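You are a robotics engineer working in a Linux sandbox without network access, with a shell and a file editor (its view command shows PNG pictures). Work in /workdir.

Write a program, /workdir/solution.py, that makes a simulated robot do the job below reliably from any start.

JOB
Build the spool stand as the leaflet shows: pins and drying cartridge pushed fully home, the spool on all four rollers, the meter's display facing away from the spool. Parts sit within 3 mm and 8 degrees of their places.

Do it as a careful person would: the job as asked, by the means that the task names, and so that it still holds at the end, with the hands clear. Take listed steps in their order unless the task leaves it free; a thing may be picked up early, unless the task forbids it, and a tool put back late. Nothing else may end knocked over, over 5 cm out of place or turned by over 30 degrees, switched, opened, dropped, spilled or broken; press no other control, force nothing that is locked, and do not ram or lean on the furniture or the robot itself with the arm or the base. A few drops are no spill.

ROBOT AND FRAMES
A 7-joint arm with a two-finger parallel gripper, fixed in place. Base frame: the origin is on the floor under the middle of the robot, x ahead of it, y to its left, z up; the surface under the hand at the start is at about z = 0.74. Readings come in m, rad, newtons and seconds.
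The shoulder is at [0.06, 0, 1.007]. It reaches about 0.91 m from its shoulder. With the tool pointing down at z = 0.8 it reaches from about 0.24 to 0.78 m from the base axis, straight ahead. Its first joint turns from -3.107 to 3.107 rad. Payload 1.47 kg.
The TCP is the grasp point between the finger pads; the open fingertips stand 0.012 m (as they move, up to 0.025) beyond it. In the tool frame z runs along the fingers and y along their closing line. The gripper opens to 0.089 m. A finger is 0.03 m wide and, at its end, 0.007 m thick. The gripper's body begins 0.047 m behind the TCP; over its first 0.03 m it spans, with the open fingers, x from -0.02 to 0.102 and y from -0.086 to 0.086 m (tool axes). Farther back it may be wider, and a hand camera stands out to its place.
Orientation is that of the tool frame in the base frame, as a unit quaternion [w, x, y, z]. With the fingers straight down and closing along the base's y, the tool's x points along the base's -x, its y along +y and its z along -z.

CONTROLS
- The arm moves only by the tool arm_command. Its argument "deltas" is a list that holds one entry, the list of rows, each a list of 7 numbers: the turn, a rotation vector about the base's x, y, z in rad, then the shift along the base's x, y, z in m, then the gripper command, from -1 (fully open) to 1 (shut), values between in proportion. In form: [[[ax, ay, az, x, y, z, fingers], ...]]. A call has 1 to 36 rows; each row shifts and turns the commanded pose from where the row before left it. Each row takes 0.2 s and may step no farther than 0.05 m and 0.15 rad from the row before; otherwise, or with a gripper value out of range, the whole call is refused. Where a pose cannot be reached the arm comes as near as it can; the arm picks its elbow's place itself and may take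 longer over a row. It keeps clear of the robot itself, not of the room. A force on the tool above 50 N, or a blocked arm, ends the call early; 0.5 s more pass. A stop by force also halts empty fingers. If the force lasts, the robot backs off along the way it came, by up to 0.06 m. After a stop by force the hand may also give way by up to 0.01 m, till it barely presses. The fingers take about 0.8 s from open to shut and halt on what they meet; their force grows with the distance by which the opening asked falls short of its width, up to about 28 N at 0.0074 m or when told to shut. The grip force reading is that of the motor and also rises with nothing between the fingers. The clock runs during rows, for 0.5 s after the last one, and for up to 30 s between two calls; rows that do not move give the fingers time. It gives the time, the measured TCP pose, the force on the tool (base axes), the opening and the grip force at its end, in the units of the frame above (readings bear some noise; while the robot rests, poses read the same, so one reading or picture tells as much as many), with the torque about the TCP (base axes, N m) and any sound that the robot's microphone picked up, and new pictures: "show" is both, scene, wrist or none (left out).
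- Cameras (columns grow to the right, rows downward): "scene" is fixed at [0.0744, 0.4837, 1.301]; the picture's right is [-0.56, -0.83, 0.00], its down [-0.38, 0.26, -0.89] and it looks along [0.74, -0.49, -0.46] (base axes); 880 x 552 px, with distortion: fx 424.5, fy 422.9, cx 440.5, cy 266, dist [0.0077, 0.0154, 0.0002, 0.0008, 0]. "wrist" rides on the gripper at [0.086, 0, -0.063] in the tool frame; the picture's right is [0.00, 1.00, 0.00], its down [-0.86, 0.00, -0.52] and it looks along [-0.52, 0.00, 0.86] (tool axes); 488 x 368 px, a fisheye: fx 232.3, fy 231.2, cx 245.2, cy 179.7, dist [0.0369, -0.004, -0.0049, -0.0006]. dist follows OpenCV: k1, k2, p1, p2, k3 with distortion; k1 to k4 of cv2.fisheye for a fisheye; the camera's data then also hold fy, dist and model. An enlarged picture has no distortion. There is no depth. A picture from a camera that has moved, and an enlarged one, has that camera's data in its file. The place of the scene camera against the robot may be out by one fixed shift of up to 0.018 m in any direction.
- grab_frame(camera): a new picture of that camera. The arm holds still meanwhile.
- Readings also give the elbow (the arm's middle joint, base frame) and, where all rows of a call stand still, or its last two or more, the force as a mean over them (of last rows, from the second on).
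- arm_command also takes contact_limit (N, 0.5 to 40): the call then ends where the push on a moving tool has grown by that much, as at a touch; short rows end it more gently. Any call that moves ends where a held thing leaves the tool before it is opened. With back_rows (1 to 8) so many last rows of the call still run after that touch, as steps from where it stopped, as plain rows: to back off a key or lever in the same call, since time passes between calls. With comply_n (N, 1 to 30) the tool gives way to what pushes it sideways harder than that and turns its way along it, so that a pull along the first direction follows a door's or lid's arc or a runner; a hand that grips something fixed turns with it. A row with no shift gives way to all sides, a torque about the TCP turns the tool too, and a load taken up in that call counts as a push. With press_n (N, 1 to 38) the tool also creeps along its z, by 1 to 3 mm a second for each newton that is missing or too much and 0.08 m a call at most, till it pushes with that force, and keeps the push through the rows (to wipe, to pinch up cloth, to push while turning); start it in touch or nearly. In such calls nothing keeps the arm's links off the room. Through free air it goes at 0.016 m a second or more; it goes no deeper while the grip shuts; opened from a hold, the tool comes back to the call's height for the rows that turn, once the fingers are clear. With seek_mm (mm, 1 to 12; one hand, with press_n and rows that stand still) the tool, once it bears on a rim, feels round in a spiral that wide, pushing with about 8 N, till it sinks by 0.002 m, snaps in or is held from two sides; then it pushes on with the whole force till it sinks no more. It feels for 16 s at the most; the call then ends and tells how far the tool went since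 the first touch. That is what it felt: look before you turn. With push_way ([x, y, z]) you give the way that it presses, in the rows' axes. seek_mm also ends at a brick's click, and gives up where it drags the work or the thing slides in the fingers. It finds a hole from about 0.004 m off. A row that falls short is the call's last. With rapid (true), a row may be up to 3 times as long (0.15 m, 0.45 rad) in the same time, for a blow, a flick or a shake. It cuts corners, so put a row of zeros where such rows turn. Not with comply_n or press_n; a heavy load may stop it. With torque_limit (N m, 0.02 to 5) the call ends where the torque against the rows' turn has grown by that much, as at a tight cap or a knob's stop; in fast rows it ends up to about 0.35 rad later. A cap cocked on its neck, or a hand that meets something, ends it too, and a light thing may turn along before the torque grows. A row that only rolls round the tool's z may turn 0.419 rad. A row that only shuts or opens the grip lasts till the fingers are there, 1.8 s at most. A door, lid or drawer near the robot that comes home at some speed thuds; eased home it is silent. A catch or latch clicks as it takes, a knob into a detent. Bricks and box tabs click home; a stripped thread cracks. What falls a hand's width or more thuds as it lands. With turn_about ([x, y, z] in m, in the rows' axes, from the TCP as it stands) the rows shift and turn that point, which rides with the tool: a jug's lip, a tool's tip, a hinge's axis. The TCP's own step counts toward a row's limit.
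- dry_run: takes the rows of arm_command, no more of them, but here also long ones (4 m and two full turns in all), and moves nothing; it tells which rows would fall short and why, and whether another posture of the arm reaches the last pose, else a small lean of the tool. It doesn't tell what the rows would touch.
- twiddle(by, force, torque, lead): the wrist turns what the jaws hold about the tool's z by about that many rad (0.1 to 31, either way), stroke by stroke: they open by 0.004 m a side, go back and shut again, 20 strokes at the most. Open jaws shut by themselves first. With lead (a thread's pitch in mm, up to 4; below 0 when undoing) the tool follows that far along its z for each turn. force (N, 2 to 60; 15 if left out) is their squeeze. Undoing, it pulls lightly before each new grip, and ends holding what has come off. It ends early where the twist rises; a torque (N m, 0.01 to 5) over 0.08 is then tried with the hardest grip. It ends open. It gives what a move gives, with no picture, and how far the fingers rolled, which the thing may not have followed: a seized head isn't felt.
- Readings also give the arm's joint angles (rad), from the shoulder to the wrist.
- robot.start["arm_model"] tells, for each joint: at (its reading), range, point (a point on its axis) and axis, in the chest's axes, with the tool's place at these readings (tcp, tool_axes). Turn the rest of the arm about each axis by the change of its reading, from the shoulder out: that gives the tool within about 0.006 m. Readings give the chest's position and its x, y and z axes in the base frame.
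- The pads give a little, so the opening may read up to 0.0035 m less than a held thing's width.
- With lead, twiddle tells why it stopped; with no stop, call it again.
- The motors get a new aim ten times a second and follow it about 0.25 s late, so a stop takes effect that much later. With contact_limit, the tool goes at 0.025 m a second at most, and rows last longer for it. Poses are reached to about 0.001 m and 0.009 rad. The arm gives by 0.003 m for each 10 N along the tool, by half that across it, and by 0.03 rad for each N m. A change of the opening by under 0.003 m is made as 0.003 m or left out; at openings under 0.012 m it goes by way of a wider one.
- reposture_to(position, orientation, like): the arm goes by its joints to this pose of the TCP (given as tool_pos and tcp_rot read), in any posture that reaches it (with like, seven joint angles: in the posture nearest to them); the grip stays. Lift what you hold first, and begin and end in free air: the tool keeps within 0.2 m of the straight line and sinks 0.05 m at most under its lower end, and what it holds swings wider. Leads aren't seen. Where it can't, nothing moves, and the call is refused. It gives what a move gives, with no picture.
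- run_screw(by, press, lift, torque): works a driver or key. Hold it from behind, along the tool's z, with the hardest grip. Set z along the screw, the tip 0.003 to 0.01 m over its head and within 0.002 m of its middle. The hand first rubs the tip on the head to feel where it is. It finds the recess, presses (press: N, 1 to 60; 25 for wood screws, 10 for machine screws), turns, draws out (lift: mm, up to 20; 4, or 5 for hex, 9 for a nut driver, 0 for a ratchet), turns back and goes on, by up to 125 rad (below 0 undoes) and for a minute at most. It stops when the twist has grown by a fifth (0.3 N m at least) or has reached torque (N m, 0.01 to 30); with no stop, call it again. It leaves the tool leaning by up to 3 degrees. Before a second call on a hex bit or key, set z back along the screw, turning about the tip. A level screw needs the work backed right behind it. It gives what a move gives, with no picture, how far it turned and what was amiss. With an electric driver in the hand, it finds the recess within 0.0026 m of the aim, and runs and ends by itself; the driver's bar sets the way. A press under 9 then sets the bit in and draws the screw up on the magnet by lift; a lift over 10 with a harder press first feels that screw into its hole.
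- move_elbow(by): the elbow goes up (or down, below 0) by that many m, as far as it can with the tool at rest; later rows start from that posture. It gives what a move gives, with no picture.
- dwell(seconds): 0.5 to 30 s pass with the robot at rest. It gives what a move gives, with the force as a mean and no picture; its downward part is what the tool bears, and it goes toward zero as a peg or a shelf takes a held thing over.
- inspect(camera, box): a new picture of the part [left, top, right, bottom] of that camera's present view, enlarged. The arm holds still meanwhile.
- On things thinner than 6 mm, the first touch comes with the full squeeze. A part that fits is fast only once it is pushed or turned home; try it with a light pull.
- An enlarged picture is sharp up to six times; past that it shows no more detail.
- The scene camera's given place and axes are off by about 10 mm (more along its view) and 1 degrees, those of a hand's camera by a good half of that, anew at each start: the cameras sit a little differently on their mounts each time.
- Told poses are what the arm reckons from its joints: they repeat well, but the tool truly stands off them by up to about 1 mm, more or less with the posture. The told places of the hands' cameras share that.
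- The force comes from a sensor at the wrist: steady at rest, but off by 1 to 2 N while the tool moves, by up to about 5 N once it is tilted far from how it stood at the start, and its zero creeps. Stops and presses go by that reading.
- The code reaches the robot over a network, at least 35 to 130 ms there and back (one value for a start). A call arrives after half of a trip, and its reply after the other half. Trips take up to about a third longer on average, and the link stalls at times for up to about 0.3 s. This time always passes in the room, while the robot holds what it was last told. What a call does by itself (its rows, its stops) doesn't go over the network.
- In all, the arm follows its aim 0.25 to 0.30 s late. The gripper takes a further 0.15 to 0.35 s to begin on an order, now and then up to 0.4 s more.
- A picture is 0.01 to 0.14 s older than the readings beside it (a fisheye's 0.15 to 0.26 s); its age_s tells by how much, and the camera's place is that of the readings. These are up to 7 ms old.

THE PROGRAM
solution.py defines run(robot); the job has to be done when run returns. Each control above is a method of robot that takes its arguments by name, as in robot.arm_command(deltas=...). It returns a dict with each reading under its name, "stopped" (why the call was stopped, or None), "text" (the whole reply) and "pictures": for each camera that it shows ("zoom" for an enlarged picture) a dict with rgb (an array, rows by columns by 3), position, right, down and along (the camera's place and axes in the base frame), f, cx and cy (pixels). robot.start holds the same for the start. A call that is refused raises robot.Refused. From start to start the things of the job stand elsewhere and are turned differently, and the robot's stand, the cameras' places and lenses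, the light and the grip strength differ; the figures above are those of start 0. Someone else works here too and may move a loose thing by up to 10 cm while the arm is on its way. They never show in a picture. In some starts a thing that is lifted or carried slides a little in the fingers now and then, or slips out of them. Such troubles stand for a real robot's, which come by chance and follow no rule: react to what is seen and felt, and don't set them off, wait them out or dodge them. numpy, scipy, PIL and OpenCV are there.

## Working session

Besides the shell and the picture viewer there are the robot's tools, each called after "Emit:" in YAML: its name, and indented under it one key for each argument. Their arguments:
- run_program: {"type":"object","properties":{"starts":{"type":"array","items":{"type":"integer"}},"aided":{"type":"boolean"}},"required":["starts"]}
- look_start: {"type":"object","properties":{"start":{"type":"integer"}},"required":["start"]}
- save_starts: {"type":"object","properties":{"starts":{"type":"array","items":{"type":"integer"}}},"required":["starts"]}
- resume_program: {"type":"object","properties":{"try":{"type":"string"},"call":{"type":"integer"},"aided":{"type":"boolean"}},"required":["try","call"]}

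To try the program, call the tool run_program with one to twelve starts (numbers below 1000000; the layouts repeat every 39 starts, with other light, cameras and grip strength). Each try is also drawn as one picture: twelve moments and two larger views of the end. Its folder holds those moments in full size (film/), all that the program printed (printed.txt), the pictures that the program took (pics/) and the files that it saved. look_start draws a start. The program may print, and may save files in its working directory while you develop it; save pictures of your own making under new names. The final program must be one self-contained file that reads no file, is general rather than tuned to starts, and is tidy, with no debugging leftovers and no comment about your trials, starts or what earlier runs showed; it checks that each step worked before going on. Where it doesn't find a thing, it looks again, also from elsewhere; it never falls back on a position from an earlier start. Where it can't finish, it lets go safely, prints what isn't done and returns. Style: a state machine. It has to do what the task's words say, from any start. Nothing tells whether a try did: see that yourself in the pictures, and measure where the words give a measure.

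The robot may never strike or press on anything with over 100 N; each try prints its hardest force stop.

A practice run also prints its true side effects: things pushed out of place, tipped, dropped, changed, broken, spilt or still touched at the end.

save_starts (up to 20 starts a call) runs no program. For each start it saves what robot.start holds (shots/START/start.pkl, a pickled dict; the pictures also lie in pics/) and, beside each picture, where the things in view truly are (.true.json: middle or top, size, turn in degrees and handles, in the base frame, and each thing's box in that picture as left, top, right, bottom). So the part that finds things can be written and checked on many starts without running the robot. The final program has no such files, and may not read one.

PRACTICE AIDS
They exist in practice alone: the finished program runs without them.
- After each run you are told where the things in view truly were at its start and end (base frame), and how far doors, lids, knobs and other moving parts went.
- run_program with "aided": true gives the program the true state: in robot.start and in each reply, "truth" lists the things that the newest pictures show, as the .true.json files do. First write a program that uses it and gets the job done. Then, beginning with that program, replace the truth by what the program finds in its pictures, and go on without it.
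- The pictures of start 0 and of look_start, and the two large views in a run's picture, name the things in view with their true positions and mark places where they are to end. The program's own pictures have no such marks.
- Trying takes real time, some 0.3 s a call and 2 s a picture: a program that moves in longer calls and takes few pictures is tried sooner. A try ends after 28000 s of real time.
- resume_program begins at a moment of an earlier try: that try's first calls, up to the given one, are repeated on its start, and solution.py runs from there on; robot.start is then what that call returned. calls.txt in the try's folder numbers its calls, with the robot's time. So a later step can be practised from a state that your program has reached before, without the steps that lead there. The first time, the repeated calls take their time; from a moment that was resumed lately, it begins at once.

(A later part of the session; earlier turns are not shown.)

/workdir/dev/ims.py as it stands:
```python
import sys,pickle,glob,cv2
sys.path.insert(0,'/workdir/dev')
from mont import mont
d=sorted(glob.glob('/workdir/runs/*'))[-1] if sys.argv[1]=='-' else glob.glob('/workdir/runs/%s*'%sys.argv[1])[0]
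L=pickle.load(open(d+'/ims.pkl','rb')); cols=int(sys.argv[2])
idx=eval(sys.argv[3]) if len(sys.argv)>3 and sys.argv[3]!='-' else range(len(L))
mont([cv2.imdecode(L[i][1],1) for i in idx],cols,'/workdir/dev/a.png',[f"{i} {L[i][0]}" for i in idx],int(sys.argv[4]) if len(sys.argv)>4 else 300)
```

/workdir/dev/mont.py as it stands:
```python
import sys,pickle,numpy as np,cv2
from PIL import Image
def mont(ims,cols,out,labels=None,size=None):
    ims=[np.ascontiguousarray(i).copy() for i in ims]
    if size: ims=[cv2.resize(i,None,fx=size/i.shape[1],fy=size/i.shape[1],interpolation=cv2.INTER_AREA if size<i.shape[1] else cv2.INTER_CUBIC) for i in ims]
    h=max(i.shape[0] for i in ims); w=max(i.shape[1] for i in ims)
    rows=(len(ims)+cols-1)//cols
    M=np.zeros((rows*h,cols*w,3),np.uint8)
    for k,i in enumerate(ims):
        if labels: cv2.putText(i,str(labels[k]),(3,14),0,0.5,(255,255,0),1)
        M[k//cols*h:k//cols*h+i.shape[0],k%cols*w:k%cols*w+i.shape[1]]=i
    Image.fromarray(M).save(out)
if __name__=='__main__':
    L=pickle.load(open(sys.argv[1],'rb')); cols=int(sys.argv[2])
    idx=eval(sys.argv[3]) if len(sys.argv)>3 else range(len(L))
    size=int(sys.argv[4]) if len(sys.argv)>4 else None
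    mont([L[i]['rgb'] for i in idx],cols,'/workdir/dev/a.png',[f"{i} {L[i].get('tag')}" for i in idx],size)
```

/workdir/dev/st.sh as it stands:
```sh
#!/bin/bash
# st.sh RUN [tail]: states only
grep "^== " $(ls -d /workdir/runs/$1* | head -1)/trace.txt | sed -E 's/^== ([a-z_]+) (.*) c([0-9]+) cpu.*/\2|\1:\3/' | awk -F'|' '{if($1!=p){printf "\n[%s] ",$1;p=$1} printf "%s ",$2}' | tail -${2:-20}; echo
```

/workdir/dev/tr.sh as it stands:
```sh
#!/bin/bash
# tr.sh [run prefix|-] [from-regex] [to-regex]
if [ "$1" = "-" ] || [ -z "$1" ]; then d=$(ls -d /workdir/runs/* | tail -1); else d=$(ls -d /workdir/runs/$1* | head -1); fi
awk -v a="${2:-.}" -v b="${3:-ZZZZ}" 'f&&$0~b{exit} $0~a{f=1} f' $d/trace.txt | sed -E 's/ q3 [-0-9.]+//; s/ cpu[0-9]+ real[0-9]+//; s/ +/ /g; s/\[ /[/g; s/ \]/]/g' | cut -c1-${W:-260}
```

Emit:
run_program:
  starts: [36,37,19,21,33,0]

```text
start 36: the program ran to its end; ended at 718 s after 363 calls; force stops 0; side effects: none; picture: runs/029_start36/film.png
truly, at the start (base frame, m): roller stand base middle [0.527, 0.385, 0.766], turned 139.0 degrees; orange roller middle [0.358, 0.497, 0.764], turned 80.0 degrees; yellow axle pin middle [0.29, 0.51, 0.764], turned 169.0 degrees; orange roller middle [0.368, 0.552, 0.764], turned 80.0 degrees; yellow axle pin middle [0.3, 0.565, 0.764], turned 169.0 degrees; orange roller middle [0.528, 0.21, 0.764], turned 47.0 degrees; yellow axle pin middle [0.579, 0.163, 0.764], turned 137.0 degrees; orange roller middle [0.566, 0.251, 0.764], turned 47.0 degrees; yellow axle pin middle [0.617, 0.204, 0.764], turned 137.0 degrees; small red spool middle [0.505, 0.6, 0.828], turned -80.0 degrees; white drying cartridge middle [0.724, 0.421, 0.776], turned 146.0 degrees; green filament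 guide middle [0.708, 0.126, 0.782], turned -22.0 degrees; damp meter middle [0.636, 0.13, 0.756], turned -55.0 degrees; roller holder middle [0.577, 0.203, 0.751], turned -43.0 degrees; guide holder middle [0.697, 0.098, 0.746], turned -22.0 degrees; cartridge rest middle [0.72, 0.423, 0.748], turned -34.0 degrees
truly, at the end (base frame, m): roller stand base middle [0.526, 0.386, 0.766], turned 139.0 degrees; orange roller middle [0.521, 0.411, 0.783], turned 49.0 degrees; yellow axle pin middle [0.515, 0.415, 0.784], turned -131.0 degrees; orange roller middle [0.467, 0.35, 0.783], turned 49.0 degrees; yellow axle pin middle [0.463, 0.355, 0.784], turned -131.0 degrees; orange roller middle [0.499, 0.323, 0.783], turned -165.0 degrees; yellow axle pin middle [0.556, 0.379, 0.784], turned -131.0 degrees; orange roller middle [0.551, 0.384, 0.783], turned -131.0 degrees; yellow axle pin middle [0.504, 0.319, 0.784], turned 49.0 degrees; small red spool middle [0.51, 0.366, 0.855], turned -131.0 degrees; white drying cartridge middle [0.502, 0.374, 0.854], turned 49.0 degrees; green filament guide middle [0.599, 0.424, 0.789], turned -41.0 degrees; damp meter middle [0.555, 0.462, 0.768], turned 139.0 degrees; spool chock middle [0.505, 0.6, 0.756], turned -78.0 degrees; roller holder middle [0.324, 0.533, 0.751], turned -11.0 degrees; cartridge rest middle [0.72, 0.423, 0.748], turned -34.0 degrees
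Fitted: roller 1, 0.2 mm and 0.3 degrees off.
Fitted: roller 2, 0.1 mm and 0.2 degrees off.
Fitted: roller 3, 0.4 mm and 0.4 degrees off.
Fitted: roller 4, 0.2 mm and 0.4 degrees off.
Fitted: pin 1, 0.0 mm and 0.1 degrees off.
Fitted: pin 2, 0.1 mm and 0.2 degrees off.
Fitted: pin 3, 0.1 mm and 0.2 degrees off.
Fitted: pin 4, 0.1 mm and 0.2 degrees off.
Fitted: guide, 0.7 mm and 0.2 degrees off.
Fitted: meter, 0.2 mm and 0.5 degrees off.
Fitted: spool, 0.7 mm and 0.1 degrees off.
Fitted: cartridge, 0.0 mm and 0.0 degrees off.
The spool stand is built.

start 37: the program ran to its end; ended at 738 s after 369 calls; force stops 0; side effects: none; picture: runs/029_start37/film.png
truly, at the start (base frame, m): roller stand base middle [0.529, 0.476, 0.766], turned -51.0 degrees; orange roller middle [0.269, 0.461, 0.764], turned 61.0 degrees; yellow axle pin middle [0.209, 0.495, 0.764], turned 150.0 degrees; orange roller middle [0.297, 0.509, 0.764], turned 61.0 degrees; yellow axle pin middle [0.237, 0.543, 0.764], turned 150.0 degrees; orange roller middle [0.49, 0.244, 0.764], turned 45.0 degrees; yellow axle pin middle [0.539, 0.195, 0.764], turned 135.0 degrees; orange roller middle [0.53, 0.284, 0.764], turned 45.0 degrees; yellow axle pin middle [0.579, 0.235, 0.764], turned 135.0 degrees; small red spool middle [0.394, 0.626, 0.828], turned -46.0 degrees; white drying cartridge middle [0.598, 0.348, 0.776], turned 160.0 degrees; green filament guide middle [0.675, 0.181, 0.782], turned -25.0 degrees; damp meter middle [0.81, 0.235, 0.756], turned -75.0 degrees; roller holder middle [0.248, 0.505, 0.751], turned -30.0 degrees
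truly, at the end (base frame, m): roller stand base middle [0.499, 0.447, 0.766], turned -50.0 degrees; orange roller middle [0.536, 0.505, 0.783], turned 40.0 degrees; yellow axle pin middle [0.532, 0.51, 0.784], turned 40.0 degrees; orange roller middle [0.474, 0.454, 0.783], turned 39.0 degrees; yellow axle pin middle [0.47, 0.459, 0.784], turned -141.0 degrees; small red spool middle [0.518, 0.464, 0.855], turned -140.0 degrees; white drying cartridge middle [0.526, 0.455, 0.853], turned -140.0 degrees; green filament guide middle [0.421, 0.421, 0.789], turned 129.0 degrees; damp meter middle [0.458, 0.376, 0.768], turned -50.0 degrees; spool chock middle [0.394, 0.626, 0.756], turned -44.0 degrees; roller holder middle [0.248, 0.505, 0.751], turned -30.0 degrees; leaflet middle [0.679, 0.663, 0.873], turned -48.0 degrees; roller holder middle [0.539, 0.236, 0.751], turned -45.0 degrees
Fitted: roller 1, 0.2 mm and 0.1 degrees off.
Fitted: roller 2, 0.2 mm and 0.0 degrees off.
Fitted: roller 3, 0.1 mm and 0.1 degrees off.
Fitted: roller 4, 0.2 mm and 0.1 degrees off.
Fitted: pin 1, 0.0 mm and 0.2 degrees off.
Fitted: pin 2, 0.0 mm and 0.1 degrees off.
Fitted: pin 3, 0.1 mm and 0.2 degrees off.
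Fitted: pin 4, 0.0 mm and 0.1 degrees off.
Fitted: guide, 0.2 mm and 0.4 degrees off.
Fitted: meter, 0.4 mm and 0.7 degrees off.
Fitted: spool, 0.6 mm and 0.7 degrees off.
Fitted: cartridge, 0.1 mm and 0.0 degrees off.
The spool stand is built.

start 19: the program ran to its end; ended at 724 s after 354 calls; force stops 0; side effects: none; picture: runs/029_start19/film.png
truly, at the start (base frame, m): roller stand base middle [0.5, 0.422, 0.766], turned -82.0 degrees; orange roller middle [0.297, 0.442, 0.764], turned 54.0 degrees; yellow axle pin middle [0.241, 0.483, 0.764], turned 143.0 degrees; orange roller middle [0.33, 0.487, 0.764], turned 54.0 degrees; yellow axle pin middle [0.275, 0.528, 0.764], turned 143.0 degrees; orange roller middle [0.503, 0.151, 0.764], turned 51.0 degrees; yellow axle pin middle [0.557, 0.108, 0.764], turned 142.0 degrees; orange roller middle [0.538, 0.195, 0.764], turned 51.0 degrees; yellow axle pin middle [0.592, 0.152, 0.764], turned 142.0 degrees; small red spool middle [0.387, 0.624, 0.828], turned -32.0 degrees; white drying cartridge middle [0.616, 0.293, 0.776], turned 129.0 degrees; green filament guide middle [0.746, 0.134, 0.782], turned -49.0 degrees; damp meter middle [0.761, 0.298, 0.756], turned -36.0 degrees; roller holder middle [0.281, 0.488, 0.751], turned -37.0 degrees; roller holder middle [0.552, 0.148, 0.751], turned -38.0 degrees; cartridge rest middle [0.613, 0.297, 0.748], turned -51.0 degrees
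truly, at the end (base frame, m): roller stand base middle [0.5, 0.423, 0.766], turned -81.0 degrees; orange roller middle [0.482, 0.441, 0.783], turned -171.0 degrees; yellow axle pin middle [0.49, 0.394, 0.784], turned -170.0 degrees; orange roller middle [0.568, 0.414, 0.783], turned -171.0 degrees; yellow axle pin middle [0.481, 0.448, 0.784], turned 10.0 degrees; orange roller middle [0.561, 0.454, 0.783], turned -170.0 degrees; yellow axle pin middle [0.569, 0.407, 0.784], turned -171.0 degrees; orange roller middle [0.489, 0.401, 0.783], turned 9.0 degrees; yellow axle pin middle [0.56, 0.461, 0.784], turned 9.0 degrees; small red spool middle [0.387, 0.624, 0.828], turned -32.0 degrees; white drying cartridge middle [0.616, 0.293, 0.776], turned 129.0 degrees; green filament guide middle [0.42, 0.44, 0.789], turned 99.0 degrees; damp meter middle [0.429, 0.384, 0.768], turned -80.0 degrees; roller holder middle [0.281, 0.488, 0.751], turned -37.0 degrees; spool chock middle [0.387, 0.624, 0.756], turned -30.0 degrees; leaflet middle [0.674, 0.63, 0.873], turned -43.0 degrees
Fitted: roller 1, 0.2 mm and 0.2 degrees off.
Fitted: roller 2, 0.4 mm and 0.2 degrees off.
Fitted: roller 3, 0.5 mm and 0.2 degrees off.
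Fitted: roller 4, 0.2 mm and 0.1 degrees off.
Fitted: pin 1, 0.0 mm and 0.1 degrees off.
Fitted: pin 2, 0.0 mm and 0.1 degrees off.
Fitted: pin 3, 0.1 mm and 0.2 degrees off.
Fitted: pin 4, 0.0 mm and 0.1 degrees off.
Fitted: guide, 0.2 mm and 0.3 degrees off.
Fitted: meter, 0.5 mm and 0.5 degrees off.
Not done: spool, cartridge.

start 21: the program ran to its end; ended at 703 s after 375 calls; force stops 0; side effects: none; picture: runs/029_start21/film.png
truly, at the start (base frame, m): roller stand base middle [0.37, 0.461, 0.766], turned -50.0 degrees; orange roller middle [0.192, 0.489, 0.764], turned 34.0 degrees; yellow axle pin middle [0.154, 0.546, 0.764], turned 124.0 degrees; orange roller middle [0.239, 0.52, 0.764], turned 34.0 degrees; yellow axle pin middle [0.2, 0.577, 0.764], turned 124.0 degrees; orange roller middle [0.371, 0.234, 0.764], turned 33.0 degrees; yellow axle pin middle [0.409, 0.176, 0.764], turned 123.0 degrees; orange roller middle [0.418, 0.265, 0.764], turned 33.0 degrees; yellow axle pin middle [0.456, 0.207, 0.764], turned 123.0 degrees; small red spool middle [0.327, 0.644, 0.828], turned -18.0 degrees; white drying cartridge middle [0.575, 0.357, 0.776], turned 103.0 degrees; green filament guide middle [0.661, 0.218, 0.782], turned -54.0 degrees; damp meter middle [0.536, 0.091, 0.756], turned 11.0 degrees; roller holder middle [0.417, 0.216, 0.751], turned -57.0 degrees; guide holder middle [0.636, 0.2, 0.746], turned -54.0 degrees; cartridge rest middle [0.574, 0.361, 0.748], turned -77.0 degrees
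truly, at the end (base frame, m): roller stand base middle [0.351, 0.438, 0.766], turned -51.0 degrees; orange roller middle [0.326, 0.445, 0.783], turned 38.0 degrees; yellow axle pin middle [0.419, 0.458, 0.784], turned 39.0 degrees; orange roller middle [0.389, 0.496, 0.783], turned 39.0 degrees; yellow axle pin middle [0.322, 0.45, 0.784], turned -141.0 degrees; orange roller middle [0.415, 0.463, 0.783], turned 40.0 degrees; yellow axle pin middle [0.385, 0.5, 0.784], turned 39.0 degrees; orange roller middle [0.352, 0.412, 0.783], turned -138.0 degrees; yellow axle pin middle [0.357, 0.407, 0.784], turned 39.0 degrees; small red spool middle [0.37, 0.455, 0.855], turned -141.0 degrees; white drying cartridge middle [0.377, 0.446, 0.854], turned 47.0 degrees; green filament guide middle [0.273, 0.413, 0.789], turned 129.0 degrees; damp meter middle [0.309, 0.368, 0.768], turned -51.0 degrees; spool chock middle [0.327, 0.644, 0.756], turned -15.0 degrees; roller holder middle [0.194, 0.538, 0.751], turned -56.0 degrees; cartridge rest middle [0.574, 0.361, 0.748], turned -77.0 degrees
Fitted: roller 1, 0.5 mm and 0.1 degrees off.
Fitted: roller 2, 0.9 mm and 0.2 degrees off.
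Fitted: roller 3, 0.3 mm and 0.1 degrees off.
Fitted: roller 4, 0.5 mm and 0.1 degrees off.
Fitted: pin 1, 0.1 mm and 0.4 degrees off.
Fitted: pin 2, 0.1 mm and 0.3 degrees off.
Fitted: pin 3, 0.1 mm and 0.2 degrees off.
Fitted: pin 4, 0.1 mm and 0.1 degrees off.
Fitted: guide, 0.9 mm and 0.4 degrees off.
Fitted: meter, 0.4 mm and 0.3 degrees off.
Fitted: spool, 1.7 mm and 0.1 degrees off.
Fitted: cartridge, 0.2 mm and 0.1 degrees off.
The spool stand is built.

start 33: the program ran to its end; ended at 1350 s after 562 calls; force stops 0; side effects: none; picture: runs/029_start33/film.png
truly, at the start (base frame, m): roller stand base middle [0.498, 0.512, 0.766], turned -160.0 degrees; orange roller middle [0.236, 0.541, 0.764], turned 68.0 degrees; yellow axle pin middle [0.172, 0.568, 0.764], turned 158.0 degrees; orange roller middle [0.257, 0.593, 0.764], turned 68.0 degrees; yellow axle pin middle [0.193, 0.619, 0.764], turned 158.0 degrees; orange roller middle [0.539, 0.28, 0.764], turned 35.0 degrees; yellow axle pin middle [0.579, 0.223, 0.764], turned 125.0 degrees; orange roller middle [0.585, 0.312, 0.764], turned 35.0 degrees; yellow axle pin middle [0.625, 0.255, 0.764], turned 125.0 degrees; small red spool middle [0.336, 0.693, 0.828], turned -31.0 degrees; white drying cartridge middle [0.697, 0.405, 0.776], turned 155.0 degrees; green filament guide middle [0.693, 0.154, 0.782], turned -45.0 degrees; damp meter middle [0.411, 0.331, 0.756], turned -61.0 degrees; roller holder middle [0.585, 0.263, 0.751], turned -55.0 degrees; guide holder middle [0.672, 0.133, 0.746], turned -45.0 degrees
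truly, at the end (base frame, m): roller stand base middle [0.477, 0.491, 0.766], turned -159.0 degrees; orange roller middle [0.481, 0.423, 0.783], turned 110.0 degrees; yellow axle pin middle [0.446, 0.495, 0.784], turned -69.0 degrees; orange roller middle [0.453, 0.498, 0.783], turned 111.0 degrees; yellow axle pin middle [0.497, 0.514, 0.784], turned 111.0 degrees; orange roller middle [0.491, 0.512, 0.783], turned 110.0 degrees; yellow axle pin middle [0.474, 0.42, 0.784], turned 111.0 degrees; small red spool middle [0.487, 0.468, 0.855], turned -69.0 degrees; white drying cartridge middle [0.461, 0.459, 0.853], turned 97.0 degrees; green filament guide middle [0.477, 0.574, 0.789], turned 21.0 degrees; damp meter middle [0.423, 0.552, 0.768], turned -159.0 degrees; spool chock middle [0.336, 0.693, 0.756], turned -29.0 degrees; leaflet middle [0.753, 0.619, 0.873], turned -41.0 degrees; roller holder middle [0.209, 0.583, 0.751], turned -22.0 degrees; cartridge rest middle [0.693, 0.407, 0.748], turned -25.0 degrees; roller holder middle [0.585, 0.263, 0.751], turned -55.0 degrees
Fitted: roller 1, 0.5 mm and 0.2 degrees off.
Fitted: roller 2, 0.4 mm and 0.2 degrees off.
Fitted: roller 3, 0.1 mm and 0.3 degrees off.
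Fitted: roller 4, 0.4 mm and 0.2 degrees off.
Fitted: pin 1, 0.1 mm and 0.1 degrees off.
Fitted: pin 2, 0.1 mm and 0.1 degrees off.
Fitted: pin 3, 0.1 mm and 0.2 degrees off.
Fitted: pin 4, 0.0 mm and 0.2 degrees off.
Fitted: guide, 0.3 mm and 0.3 degrees off.
Fitted: meter, 0.3 mm and 0.3 degrees off.
Fitted: spool, 0.5 mm and 0.2 degrees off.
Not done: cartridge.

start 0: the program ran to its end; ended at 627 s after 338 calls; force stops 0; side effects: none; picture: runs/029_start0/film.png
truly, at the start (base frame, m): roller stand base middle [0.468, -0.073, 0.766], turned -93.0 degrees; orange roller middle [0.33, 0.058, 0.764], turned 1.0 degrees; yellow axle pin middle [0.329, 0.127, 0.764], turned 91.0 degrees; orange roller middle [0.386, 0.058, 0.764], turned 1.0 degrees; yellow axle pin middle [0.385, 0.127, 0.764], turned 91.0 degrees; orange roller middle [0.331, -0.196, 0.764], turned 2.0 degrees; yellow axle pin middle [0.333, -0.265, 0.764], turned 92.0 degrees; orange roller middle [0.387, -0.194, 0.764], turned 2.0 degrees; yellow axle pin middle [0.389, -0.263, 0.764], turned 92.0 degrees; small red spool middle [0.6, 0.188, 0.828], turned -91.0 degrees; white drying cartridge middle [0.505, -0.227, 0.776], turned 73.0 degrees; green filament guide middle [0.441, -0.385, 0.782], turned -79.0 degrees; damp meter middle [0.6, -0.402, 0.756], turned -148.0 degrees; roller holder middle [0.358, 0.098, 0.751], turned -89.0 degrees; cartridge rest middle [0.506, -0.223, 0.748], turned -107.0 degrees; spool chock middle [0.6, 0.188, 0.756], turned -88.0 degrees
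truly, at the end (base frame, m): roller stand base middle [0.469, -0.074, 0.766], turned -92.0 degrees; orange roller middle [0.535, -0.056, 0.783], turned -2.0 degrees; yellow axle pin middle [0.535, -0.049, 0.784], turned 178.0 degrees; orange roller middle [0.455, -0.052, 0.783], turned -3.0 degrees; yellow axle pin middle [0.455, -0.046, 0.784], turned 177.0 degrees; orange roller middle [0.453, -0.093, 0.783], turned 177.0 degrees; yellow axle pin middle [0.453, -0.1, 0.784], turned -2.0 degrees; small red spool middle [0.494, -0.074, 0.855], turned 170.0 degrees; white drying cartridge middle [0.494, -0.085, 0.853], turned 172.0 degrees; green filament guide middle [0.394, -0.041, 0.789], turned -92.0 degrees; damp meter middle [0.391, -0.099, 0.768], turned -92.0 degrees; roller holder middle [0.357, 0.098, 0.751], turned -89.0 degrees; cartridge rest middle [0.506, -0.223, 0.748], turned -107.0 degrees; spool chock middle [0.6, 0.188, 0.756], turned -88.0 degrees; roller holder middle [0.36, -0.235, 0.751], turned -88.0 degrees; leaflet middle [0.82, 0.047, 0.873], turned -92.0 degrees
Fitted: roller 1, 0.2 mm and 0.2 degrees off.
Fitted: roller 2, 0.5 mm and 0.2 degrees off.
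Fitted: roller 3, 0.5 mm and 0.2 degrees off.
Fitted: roller 4, 0.6 mm and 0.3 degrees off.
Fitted: pin 1, 0.1 mm and 0.2 degrees off.
Fitted: pin 2, 0.0 mm and 0.1 degrees off.
Fitted: pin 3, 0.0 mm and 0.1 degrees off.
Fitted: pin 4, 0.0 mm and 0.2 degrees off.
Fitted: guide, 0.9 mm and 0.1 degrees off.
Fitted: meter, 0.4 mm and 0.2 degrees off.
Fitted: spool, 0.7 mm and 0.3 degrees off.
Fitted: cartridge, 0.2 mm and 0.0 degrees off.
The spool stand is built.
```

```bash
cd /workdir; dev/st.sh 029_start19 3; dev/st.sh 029_start33 4;  W=170 dev/tr.sh 029_start19 "== choose meter" | grep -v "leaflet\|^ c[0-9]" | head -24
```

```text
[guide] reach:260 grasp:263 carry:265 align:267 lower_in:270 release:274 check:276 choose:277 
[meter] survey:277 choose:293 draw_base:293 choose:293 survey:293 choose:305 draw_base:305 choose:305 reach:305 grasp:310 carry:312 align:316 lower_in:319 release:322 check:324 choose:325 
[spool] reach:325 survey:327 survey:330 survey:333 survey:338 survey:343 survey:348 survey:353 give_up:353 park:353 report:354 
[guide] reach:290 grasp:293 carry:295 align:297 lower_in:300 release:305 check:307 choose:308 
[meter] survey:308 choose:324 draw_base:324 choose:324 survey:324 choose:338 draw_base:338 choose:338 survey:338 choose:357 draw_base:357 choose:357 reach:357 grasp:361 carry:363 set_down:363 survey:369 choose:385 draw_base:385 choose:385 reach:385 grasp:389 carry:391 align:393 lower_in:396 release:399 check:401 choose:402 
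[spool] reach:402 grasp:406 carry:408 align:410 lower_in:413 release:416 check:418 choose:419 
[cartridge] reach:419 survey:421 choose:437 draw_base:437 choose:437 reach:437 survey:439 choose:453 draw_base:453 choose:453 reach:453 survey:455 choose:477 draw_base:477 choose:477 reach:477 survey:479 choose:500 draw_base:500 choose:500 reach:500 grasp:504 carry:506 align:509 slide_in:512 release:519 check:521 survey:526 choose:541 draw_base:541 choose:541 survey:541 choose:561 draw_base:561 choose:561 survey:561 give_up:561 park:561 report:562 
== choose meter c293
== draw_base meter c293
== choose meter c293
== survey meter c293
 #153 find_base base [502.9 425.4 741.] [0. -0. -80.9] d [22.8 0.3 1. -0.1 -0.2 54.2] m0.79 s0.71 c0.77 seen1.00 = 1.09
 #157 identify meter [762. 298.3 755.9] [-0. -0. 144.8] d [-0.2 0.3 -0.1 0.1 -0. -55.2] m1.04 s0.78 c0.65 seen1.00 = 1.11
 settled True stored False others [(1.1, 16), (1.13, 15), (1.13, 15), (1.04, 20)]
 #158 identify meter [761.8 298.6 755.3] [-0. -0. 144.9] d [0.1 0.2 -0.3 0.2 -0.1 15.8] m1.41 s0.82 c0.78 seen1.00 = 1.21
 settled True stored False others [(1.19, 14), (0.88, 15), (0.85, 15), (0.81, 14)]
 display True -1.0 0.579603001477885 0.14563695 [761.8 298.6 755.3] [0. 0. -35.1]
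== choose meter c305
== draw_base meter c305
== choose meter c305
== reach meter c305
 #160 refit meter [761. 299.1 755.6] [0. -0. -35.3] d [-0.9 0.5 0.3 -0.1 0. -2.9] m1.36 s0.93 c0.68 seen1.00 = 1.27
== grasp meter c310
== carry meter c312 held [4.5 0. 30.] [142. 0. 90.]
 #161 sight_base base [500.7 424.5 740.] [0. -0. -80.3] d [0.3 0.5 0. -0.4 -0.1 -0.8] m1.12 s0.83 c1.00 seen0.35 = 1.33
== align meter c316 held [4.5 0. 30.] [142. 0. 90.]
 #162 sight_held meter [429.5 384. 788.3] [-0.2 -0.8 -79.7] d [0.2 0.5 0.3 -10.3 2.8 4.3] m1.64 s0.94 c1.00 seen0.96 = 1.44
 #163 sight_held meter [429.7 383.8 780.6] [-0.2 -0.4 -80.2] d [-0. 0.1 0.2 -2.2 1.7 1.7] m1.59 s0.96 c1.00 seen0.96 = 1.46
 #164 sight_base base [500.7 424.3 740.2] [-0. -0. -80.3] d [0.1 -0.2 0.2 -0.4 0.1 0.4] m0.40 s0.93 c0.97 seen0.13 = 1.41
== lower_in meter c319 held [5. -0.6 29.8] [141.6 0.3 89.3]
 #165 sight_base base [500.8 424.3 740.] [0. 0. -80.3] d [0.1 0. 0. 0. -0.1 -0.7] m0.21 s0.83 c1.00 seen0.06 = 1.33
```

```bash
cd /workdir && W=170 dev/tr.sh 029_start19 "== reach spool" | grep -v "leaflet" | head -22;  W=170 dev/tr.sh 029_start33 "== reach cartridge" | grep -v "leaflet\|^ c[0-9]\|== draw\|== choose" | head -60
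```

```text
== reach spool c325
 c326 t694 1 [377.2 372.9 825.2] e [0.1 -0.8 -0.] 2 F [-0.7, -0.1, 0.6] w56.1/0 q7 -0.8 
 c327 t697 16 [379. 534.3 952.5] e [-0.9 -73.9 -0.2] 319 F [-0.6, -0.1, 0.2] w56.1/0 q7 -2.6 out of reach, approached as far as the arm can: row 12 (row 12: the arm is st
== survey spool c327
 c328 t698 12 [379.1 534. 955.8] e [196.4 60.6 -138.] 655 F [-0.7, 0.0, 0.6] w56.1/0 q7 -2.6 out of reach, approached as far as the arm can: row 1 (row 1: the arm is stre
 c329 t699 11 [378.1 534. 958.8] e [-9.2 206.1 -135.] 507 F [-0.4, 0.0, 0.7] w56.1/0 q7 -2.6 out of reach, approached as far as the arm can: row 1 (row 1: the arm is stre
 c330 t701 18 [376.5 532.6 969.8] e [-120.5 430.5 -124.] 757 F [-0.2, 0.2, 0.5] w56.1/0 q7 -2.6 out of reach, approached as far as the arm can: row 1 (row 1: the arm is s
== survey spool c330
 c331 t702 12 [376.6 531.2 973.8] e [193.9 57.8 -120.] 649 F [-0.3, 0.0, 0.7] w56.1/0 q7 -2.6 out of reach, approached as far as the arm can: row 1 (row 1: the arm is str
 c332 t703 11 [374.9 529.8 982.7] e [-12.4 201.9 -111.1] 499 F [-0.6, -0.2, 0.6] w56.1/0 q7 -2.6 out of reach, approached as far as the arm can: row 1 (row 1: the arm is 
 c333 t704 17 [374.6 528.4 985.] e [-122.4 426.3 -108.8] 756 F [-0.4, 0.0, 0.5] w56.1/0 q7 -2.6 out of reach, approached as far as the arm can: row 1 (row 1: the arm is s
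== survey spool c333
 c334 t705 16 [374.6 527.2 987.7] e [390.7 20. -106.1] 953 F [-0.5, 0.0, 0.5] w56.1/0 q7 -2.6 out of reach, approached as far as the arm can: row 1 (row 1: the arm is str
 c335 t706 11 [373.3 526.5 989.3] e [167.2 62.8 -104.5] 619 F [-0.4, 0.1, 0.5] w56.1/0 q7 -2.6 out of reach, approached as far as the arm can: row 1 (row 1: the arm is st
 c336 t707 10 [373.2 525.9 992.1] e [-14.1 198. -101.7] 501 F [-0.3, -0.1, 0.6] w56.1/0 q7 -2.6 out of reach, approached as far as the arm can: row 1 (row 1: the arm is s
 c337 t708 16 [372.8 525. 994.1] e [-118.5 398.2 -99.7] 721 F [-0.6, 0.2, 0.6] w56.1/0 q7 -2.6 out of reach, approached as far as the arm can: row 1 (row 1: joint 6 at it
 c338 t708 23 [372. 524. 996.5] e [-125.6 623.5 -97.3] 1088 F [-0.5, 0.0, 0.7] w56.1/0 q7 -2.6 out of reach, approached as far as the arm can: row 1 (row 1: joint 6 at it
== survey spool c338
 c339 t710 16 [371.6 523.1 998.8] e [387.7 15.9 -95.] 953 F [-0.5, 0.1, 0.5] w56.1/0 q7 -2.6 out of reach, approached as far as the arm can: row 1 (row 1: joint 6 at its 
 c340 t710 11 [371.7 521.9 1000.9] e [165.6 58.2 -92.9] 619 F [-0.5, -0.2, 0.3] w56.1/0 q7 -2.6 out of reach, approached as far as the arm can: row 1 (row 1: joint 6 at i
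 c341 t711 10 [370.4 520.8 1005.7] e [-16.9 192.9 -88.1] 501 F [-0.5, 0.1, 0.6] w56.1/0 q7 -2.6 out of reach, approached as far as the arm can: row 1 (row 1: joint 6 at i
 c342 t712 16 [369.7 519.3 1015.7] e [-121.6 392.5 -78.1] 713 F [-0.2, 0.2, 0.7] w56.1/0 q7 -2.6 out of reach, approached as far as the arm can: row 1 (row 1: joint 6 at 
== reach cartridge c419
== survey cartridge c421
 #208 find_base base [476.8 494.1 740.4] [0. -0. -159.3] d [28.9 -13.3 0.4 -0.5 0. 47.3] m0.86 s0.60 c0.67 seen1.00 = 0.93
 #212 identify cartridge [124.7 407.5 767.7] [-0.1 6.2 66.9] d [-0.7 -0.1 -0. -1. -1.7 -18.3] m0.21 s0.26 c0.28 seen1.00 = 0.40
 settled True stored False others [(0.4, 36), (0.39, 28), (0.37, 36), (0.34, 30)]
 #213 identify cartridge [133.1 401.7 771.5] [0. 0. 135.4] d [-1.8 -2. -0. -0. -0. -10.5] m0.13 s0.15 c0.32 seen1.00 = 0.31
 settled True stored True others [(0.31, 31), (0.29, 29), (0.29, 29), (0.26, 24)]
 #214 identify cartridge [696.4 405.4 775.9] [0. 0. 155.6] d [-0.1 0.4 -0.1 -0.1 -0.2 -77.] m0.71 s0.93 c0.38 seen1.00 = 1.13
 settled True stored True others [(1.12, 36), (1.12, 35), (1.11, 35), (0.67, 28)]
== reach cartridge c437
== survey cartridge c439
 #215 find_base base [476.7 494.4 740.4] [-0. -0. -158.6] d [29.1 -13.7 0.4 0.1 0.1 -45.6] m0.91 s0.60 c0.68 seen1.00 = 0.94
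 #219 identify cartridge [123.1 405.7 767.7] [0. 6.2 80.3] d [-0. -0.5 0. 0.1 0.6 5.2] m0.23 s0.26 c0.29 seen1.00 = 0.41
 settled True stored False others [(0.4, 28), (0.4, 36), (0.39, 36), (0.33, 30)]
 #220 identify cartridge [135.1 400.4 771.5] [-0. -0. 135.2] d [-1.4 -1.7 -0.1 0. 0. 56.2] m0.12 s0.17 c0.33 seen1.00 = 0.34
 settled True stored True others [(0.3, 35), (0.29, 31), (0.28, 21), (0.27, 28)]
 #221 identify cartridge [696.1 405.4 775.9] [0. 0. 155.6] d [0.2 0.5 -0.1 -0.1 -0.1 -77.1] m0.69 s0.91 c0.36 seen1.00 = 1.09
 settled True stored True others [(1.08, 36), (1.1, 35), (1.1, 35), (0.81, 28)]
== reach cartridge c453
== survey cartridge c455
 #222 find_base base [476. 495.1 740.7] [0. -0. -160.1] d [29.7 -9.9 0.7 -0.2 -0. 32.9] m1.13 s0.71 c0.86 seen0.67 = 1.14
 #228 identify cartridge [110.8 421.2 767.7] [-0. 6.2 83.9] d [0.7 -0. 0. -0. -0.3 -2.4] m0.21 s0.28 c0.28 seen1.00 = 0.43
 settled True stored False others [(0.41, 36), (0.39, 28), (0.38, 29), (0.37, 36)]
 #229 identify cartridge [113.2 419. 764.8] [0. 6.2 68.4] d [1.3 0.4 -0. 0.4 0.6 6.9] m0.13 s0.16 c0.34 seen1.00 = 0.33
 settled True stored False others [(0.31, 30), (0.31, 29), (0.3, 32), (0.28, 30)]
 #230 identify cartridge [188.9 355.7 767.7] [-0.1 6.2 50.8] d [-0.6 -0.1 -0. -1.5 -1.7 -20.9] m0.22 s0.26 c0.24 seen1.00 = 0.38
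 settled True stored False others [(0.37, 36), (0.36, 28), (0.35, 29), (0.33, 36)]
 #231 identify cartridge [187.6 354. 763.2] [0.1 6.2 52.9] d [2.4 0.1 -0. 1.1 1.2 14.7] m0.17 s0.13 c0.30 seen1.00 = 0.28
 settled True stored False others [(0.27, 24), (0.25, 29), (0.25, 33), (0.34, 24)]
 #232 identify cartridge [696.3 405.7 775.8] [0. 0. 155.5] d [1.4 1.6 -0.2 -0.1 -0.1 60.6] m0.78 s0.92 c0.37 seen0.99 = 1.11
 settled True stored True others [(1.11, 36), (1.15, 35), (1.15, 35), (0.78, 29)]
== reach cartridge c477
== survey cartridge c479
 #233 find_base base [475.8 495.5 740.6] [0. -0. -160.1] d [30.5 -9.5 0.6 -0.3 -0. 34.] m1.08 s0.71 c0.82 seen0.70 = 1.12
 #239 identify cartridge [150.6 389.4 767.7] [-0.1 6.2 63.2] d [-0.7 0.2 0. -0.8 -1.4 -14.5] m0.22 s0.29 c0.27 seen1.00 = 0.42
 settled True stored False others [(0.4, 36), (0.39, 28), (0.37, 36), (0.33, 29)]
 #240 identify cartridge [149.7 405.3 774.2] [0.1 6.2 -135.5] d [1.1 1.2 0.2 -0.5 -0.7 8.2] m0.12 s0.17 c0.26 seen1.00 = 0.30
 settled True stored False others [(0.29, 33), (0.26, 28), (0.25, 26), (0.24, 29)]
 #241 identify cartridge [659.9 610.7 767.7] [-0.3 6.2 -130.8] d [0.1 -0.4 0. 3.5 4. -49.] m0.24 s0.24 c0.41 seen1.00 = 0.44
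 settled True stored False others [(0.43, 36), (0.43, 28), (0.42, 36), (0.49, 42)]
 #242 identify cartridge [696.9 405.2 776.] [0. 0. 155.6] d [0.6 2.1 -0. -0.1 -0.1 63.7] m0.71 s0.96 c0.40 seen1.00 = 1.16
 settled True stored True others [(1.16, 36), (1.17, 36), (1.17, 36), (0.71, 33)]
== reach cartridge c500
 #243 refit cartridge [696.5 405.3 775.6] [0. 0. 155.4] d [-0.4 0.1 -0.4 0. 0.1 -74.2] m0.43 s0.91 c0.46 seen0.84 = 1.14
== grasp cartridge c504
== carry cartridge c506 held [-36.5 0. 20.7] [-160. -0. 180.]
 #244 sight_base base [476.7 491.2 740.] [-0. 0. -158.8] d [0.8 0.6 -0. 0.2 0.1 -33.5] m0.87 s0.86 c1.00 seen0.36 = 1.36
 #245 sight_fitted spool [485.8 468. 854.3] [-0. 0.1 -158.8] d [0. 0.1 -0.3 0.7 -1.9 0.8] m0.30 s1.00 c0.83 seen0.08 = 1.42
== align cartridge c509 held [-36.5 0. 20.7] [-160. -0. 180.]
 #246 sight_held cartridge [424.5 444.1 852.] [20. 0.9 21.4] d [-0.5 -0.3 -2.3 -6.6 16.8 -0.9] m0.34 s0.49 c0.30 seen0.58 = 0.64
 #247 sight_held cartridge [424.8 444.3 852.2] [20. 3.5 22.] d [1.3 0.5 0.3 1.8 -4.7 9.8] m0.71 s0.92 c0.33 seen0.59 = 1.09
 #248 sight_held cartridge [433. 448.2 853.8] [19.9 -0.1 21.5] d [0. -0. -0.1 -0.4 1.1 0.9] m0.85 s0.91 c0.37 seen0.58 = 1.09
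 #249 sight_base base [476.4 491.1 739.9] [0. 0. -158.9] d [-0.3 -0.1 -0.1 0. -0. -1.3] m1.47 s0.91 c1.00 seen0.44 = 1.41
 #250 sight_fitted spool [485.6 467.9 854.2] [0. 0.2 -158.8] d [0.2 0.1 -0.4 1.5 -4. 1.2] m0.50 s0.97 c0.93 seen0.13 = 1.43
== slide_in cartridge c512 held [-36.4 -0. 22.9] [-160. -3.8 179.4]
 #251 sight_base base [476.5 491.4 740.] [-0. 0. -158.9] d [0.1 0.3 0. 0.3 0.1 -34.4] m0.79 s0.87 c1.00 seen0.45 = 1.37
 #252 sight_fitted spool [486. 468.2 854.6] [-0. -0.1 -158.8] d [0.5 0.2 -0.1 -0.6 1.6 0.8] m0.86 s1.00 c0.87 seen0.24 = 1.44
 #253 sight_held cartridge [445.4 452.8 853.5] [19.9 -0. 21.6] d [0. 0. -0. 0. -0. 0.1] m0.72 s0.87 c0.21 seen0.50 = 0.98
 #254 sight_base base [476.4 491.1 739.9] [-0. -0. -158.8] d [-0.1 -0.2 -0.1 0.1 0.1 -33.8] m0.61 s0.91 c1.00 seen0.30 = 1.41
 #255 sight_fitted spool [485.6 470. 857.7] [-0. 0.2 -158.3] d [0.2 2.1 3.1 1. -2.6 9.1] m0.58 s0.45 c0.50 seen0.29 = 0.70
```

```bash
cd /workdir && grep "c327 " runs/029_start19/trace.txt; grep -A3 "^ *32[6-7]" runs/029_start19/calls.txt | cut -c1-200 | head; W=330 dev/tr.sh 029_start33 "== reach cartridge" | grep "^ c\(420\|421\|438\|439\|455\|479\|50[1-4]\)"; W=170 dev/tr.sh 029_start33 "== slide_in cartridge" "== survey" | tail -n +8
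```

```text
  c327 t697 16 [379.  534.3 952.5] e [ -0.9 -73.9  -0.2] 319 F [-0.6, -0.1, 0.2] w56.1/0 q3 0.9 q7 -2.6  out of reach, approached as far as the arm can: row 12 (row 12: the arm is stretched; short by 0.009 m and 0.035 rad)
== survey spool c327 cpu135 real745
326 694.1 s arm_command
327 697.4 s arm_command
328 698.3 s arm_command
329 699.4 s arm_command
330 700.8 s arm_command
 c420 t931 1 [485.1 468.3 956.2] e [-0. 0.2 -0.2] 6 F [0.1, -0.7, -0.3] w36.0/0 q7 -1.0 
 c421 t934 23 [600.9 417.1 980.6] e [-118.6 48.8 -0.8] 1187 F [-0.1, -0.4, 0.0] w36.0/0 q7 -0.1 out of reach, approached as far as the arm can: row 12 (row 12: the arm is stretched; short by 0.007 m and 0.052 rad)
 c438 t990 1 [647.5 436.2 931.6] e [-0.5 0.4 0.4] 5 F [0.1, -0.3, 0.2] w36.0/0 q7 -1.1 
 c439 t992 23 [663.3 418.1 930.3] e [-56.4 49.8 -0.9] 1681 F [0.0, -0.3, 0.2] w36.0/0 q7 -0.6 out of reach, approached as far as the arm can: row 7 (row 7: the arm is stretched; short by 0.004 m and 0.087 rad)
 c455 t1048 23 [663.7 418.3 931.1] e [-55.6 50. -0.1] 1675 F [0.1, -0.8, 0.0] w36.0/0 q7 -0.6 out of reach, approached as far as the arm can: row 7 (row 7: the arm is stretched; short by 0.005 m and 0.105 rad)
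 c479 t1129 26 [666.8 412.5 926.] e [-52.6 43.9 -0.5] 2084 F [-0.1, -0.8, -0.1] w36.0/0 q7 -1.0 out of reach, approached as far as the arm can: row 7 (row 7: the arm is stretched; short by 0.003 m and 0.087 rad)
 c501 t1200 1 [707.9 357.2 927.2] e [-0.7 0.1 0.4] 5 F [0.0, -0.3, -0.2] w36.0/0 q7 1.5 
 c502 t1202 8 [720.4 367.8 927.5] e [0.2 -0.3 0.7] 6 F [0.1, -0.7, -0.2] w36.0/0 q7 0.8 
 c503 t1206 4 [719.4 368.1 842.7] e [-0.8 -0. 0.3] 6 F [-0.3, -0.4, 0.2] w36.0/0 q7 0.7 
 #254 sight_base base [476.4 491.1 739.9] [-0. -0. -158.8] d [-0.1 -0.2 -0.1 0.1 0.1 -33.8] m0.61 s0.91 c1.00 seen0.30 = 1.41
 #255 sight_fitted spool [485.6 470. 857.7] [-0. 0.2 -158.3] d [0.2 2.1 3.1 1. -2.6 9.1] m0.58 s0.45 c0.50 seen0.29 = 0.70
 #256 sight_held cartridge [458.6 458. 855.3] [19.9 -0.2 21.5] d [0. 0. 0. 0.8 -1.9 -0.5] m0.70 s0.88 c0.22 seen0.50 = 0.98
 c518 t1230 4 [430.7 447.3 875.8] e [-0.2 0.1 1.2] 6 F [-1.3, -1.1, -0.2] w24.0/18 q7 -2.4 STOP
 #257 sight_base base [476.6 491. 739.9] [-0. -0. -158.8] d [0.2 -0.2 -0.1 0.1 0.1 -34.2] m0.72 s0.89 c0.99 seen0.26 = 1.39
 #258 sight_fitted spool [486.5 470.5 856.9] [-0. 0.1 -158.3] d [0.9 2.8 2.3 0.7 -1.8 8.3] m0.59 s0.50 c0.53 seen0.32 = 0.77
 #259 sight_held cartridge [466.2 460.8 855.6] [19.9 -0.6 21.5] d [0.1 0. 0.2 2.5 -6.4 -0.2] m0.60 s0.91 c0.09 seen0.50 = 0.95
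== release cartridge c519 held [-36.6 -0. 22.8] [-160. -3.3 179.4]
 c520 t1232 1 [430.8 447.3 875.9] e [-0.1 0.1 1.3] 6 F [-0.2, -0.3, -0.1] w36.0/0 q7 -2.4 
 c521 t1234 5 [428.1 446.9 926.1] e [0.1 0.8 1.6] 6 F [-0.2, -0.4, -0.1] w36.0/0 q7 -2.4 
== check cartridge c521
 #260 sight_base base [476.5 491.2 740.] [-0. -0. -158.9] d [-0.1 0.2 -0. 0.1 0.1 -1.7] m0.59 s0.87 c1.00 seen0.17 = 1.37
 #261 sight_fitted spool [487.2 468.5 854.3] [-0. -0.5 -159.1] d [1.7 0.7 -0.3 -3.4 8.7 -4.7] m0.91 s0.75 c0.91 seen0.40 = 1.21
 #262 sight_fitted cartridge [460.8 458.9 853.3] [0. -0.9 20.7] d [-4.6 -1.3 -0.7 9.1 -24. -3.] m0.43 s0.41 c0.16 seen0.76 = 0.49
 c523 t1240 22 [395.1 427.8 967.5] e [-0.2 -0.1 1.1] 8 F [0.1, -0.6, 0.1] w36.0/0 q7 -0.7 
 #263 sight_base base [476.5 490.1 740.] [0. 0. -159.] d [0. -1. -0. -0.1 -0. -2.1] m0.39 s0.73 c0.99 seen0.12 = 1.22
 #264 sight_fitted spool [487. 467.4 853.7] [0. 0. -159.2] d [1.5 0.6 -1. 0.3 -0.8 -4.2] m1.32 s0.85 c0.79 seen0.58 = 1.24
 #265 sight_fitted cartridge [460.5 458.3 852.8] [-0. 0.2 20.1] d [0.9 1.3 -0.2 -1.2 3.3 -11.8] m0.68 s0.48 c0.16 seen0.76 = 0.56
 c525 t1244 16 [443.5 476.7 993.1] e [0.9 0.2 1.1] 5 F [-0.1, -0.4, -0.1] w36.0/0 q7 -1.7 
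 #266 sight_base base [476. 491. 739.9] [-0. 0. -158.9] d [-0.5 0.8 -0.1 0.2 0. 2.4] m0.54 s0.68 c0.96 seen0.19 = 1.16
 #267 sight_fitted spool [486.6 467.9 853.7] [-0. -0.1 -159.] d [1.5 0.3 -0.9 -0.4 1. -2.9] m1.09 s0.72 c0.64 seen0.55 = 1.04
 #268 sight_fitted cartridge [460.8 459. 852.6] [0. -0.3 19.9] d [-3.9 -0.5 -0.5 1.9 -5.1 -19.1] m0.61 s0.52 c0.24 seen0.74 = 0.64
```

```bash
cd /workdir && W=200 dev/tr.sh 029_start33 "== slide_in cartridge" "== release" | grep "^ c"; python3 dev/ims.py 029_start33 4 "[246,247,253,255,259,262,265,268]" 440
```

```text
 c513 t1224 2 [399.6 435.7 873.9] e [-0.8 0.6 0.2] 7 F [-0.2, -0.7, -0.3] w24.0/18 q7 -2.3 
 c514 t1226 4 [410.1 439.3 874.] e [-0.4 0.3 0.3] 9 F [-1.1, -0.6, -1.0] w24.0/18 q7 -2.4 
 c516 t1228 5 [423.2 444.5 875.7] e [-1.1 -0.3 1.1] 6 F [-2.2, -1.7, 0.7] w24.0/18 q7 -2.4 
 c518 t1230 4 [430.7 447.3 875.8] e [-0.2 0.1 1.2] 6 F [-1.3, -1.1, -0.2] w24.0/18 q7 -2.4 STOP
```

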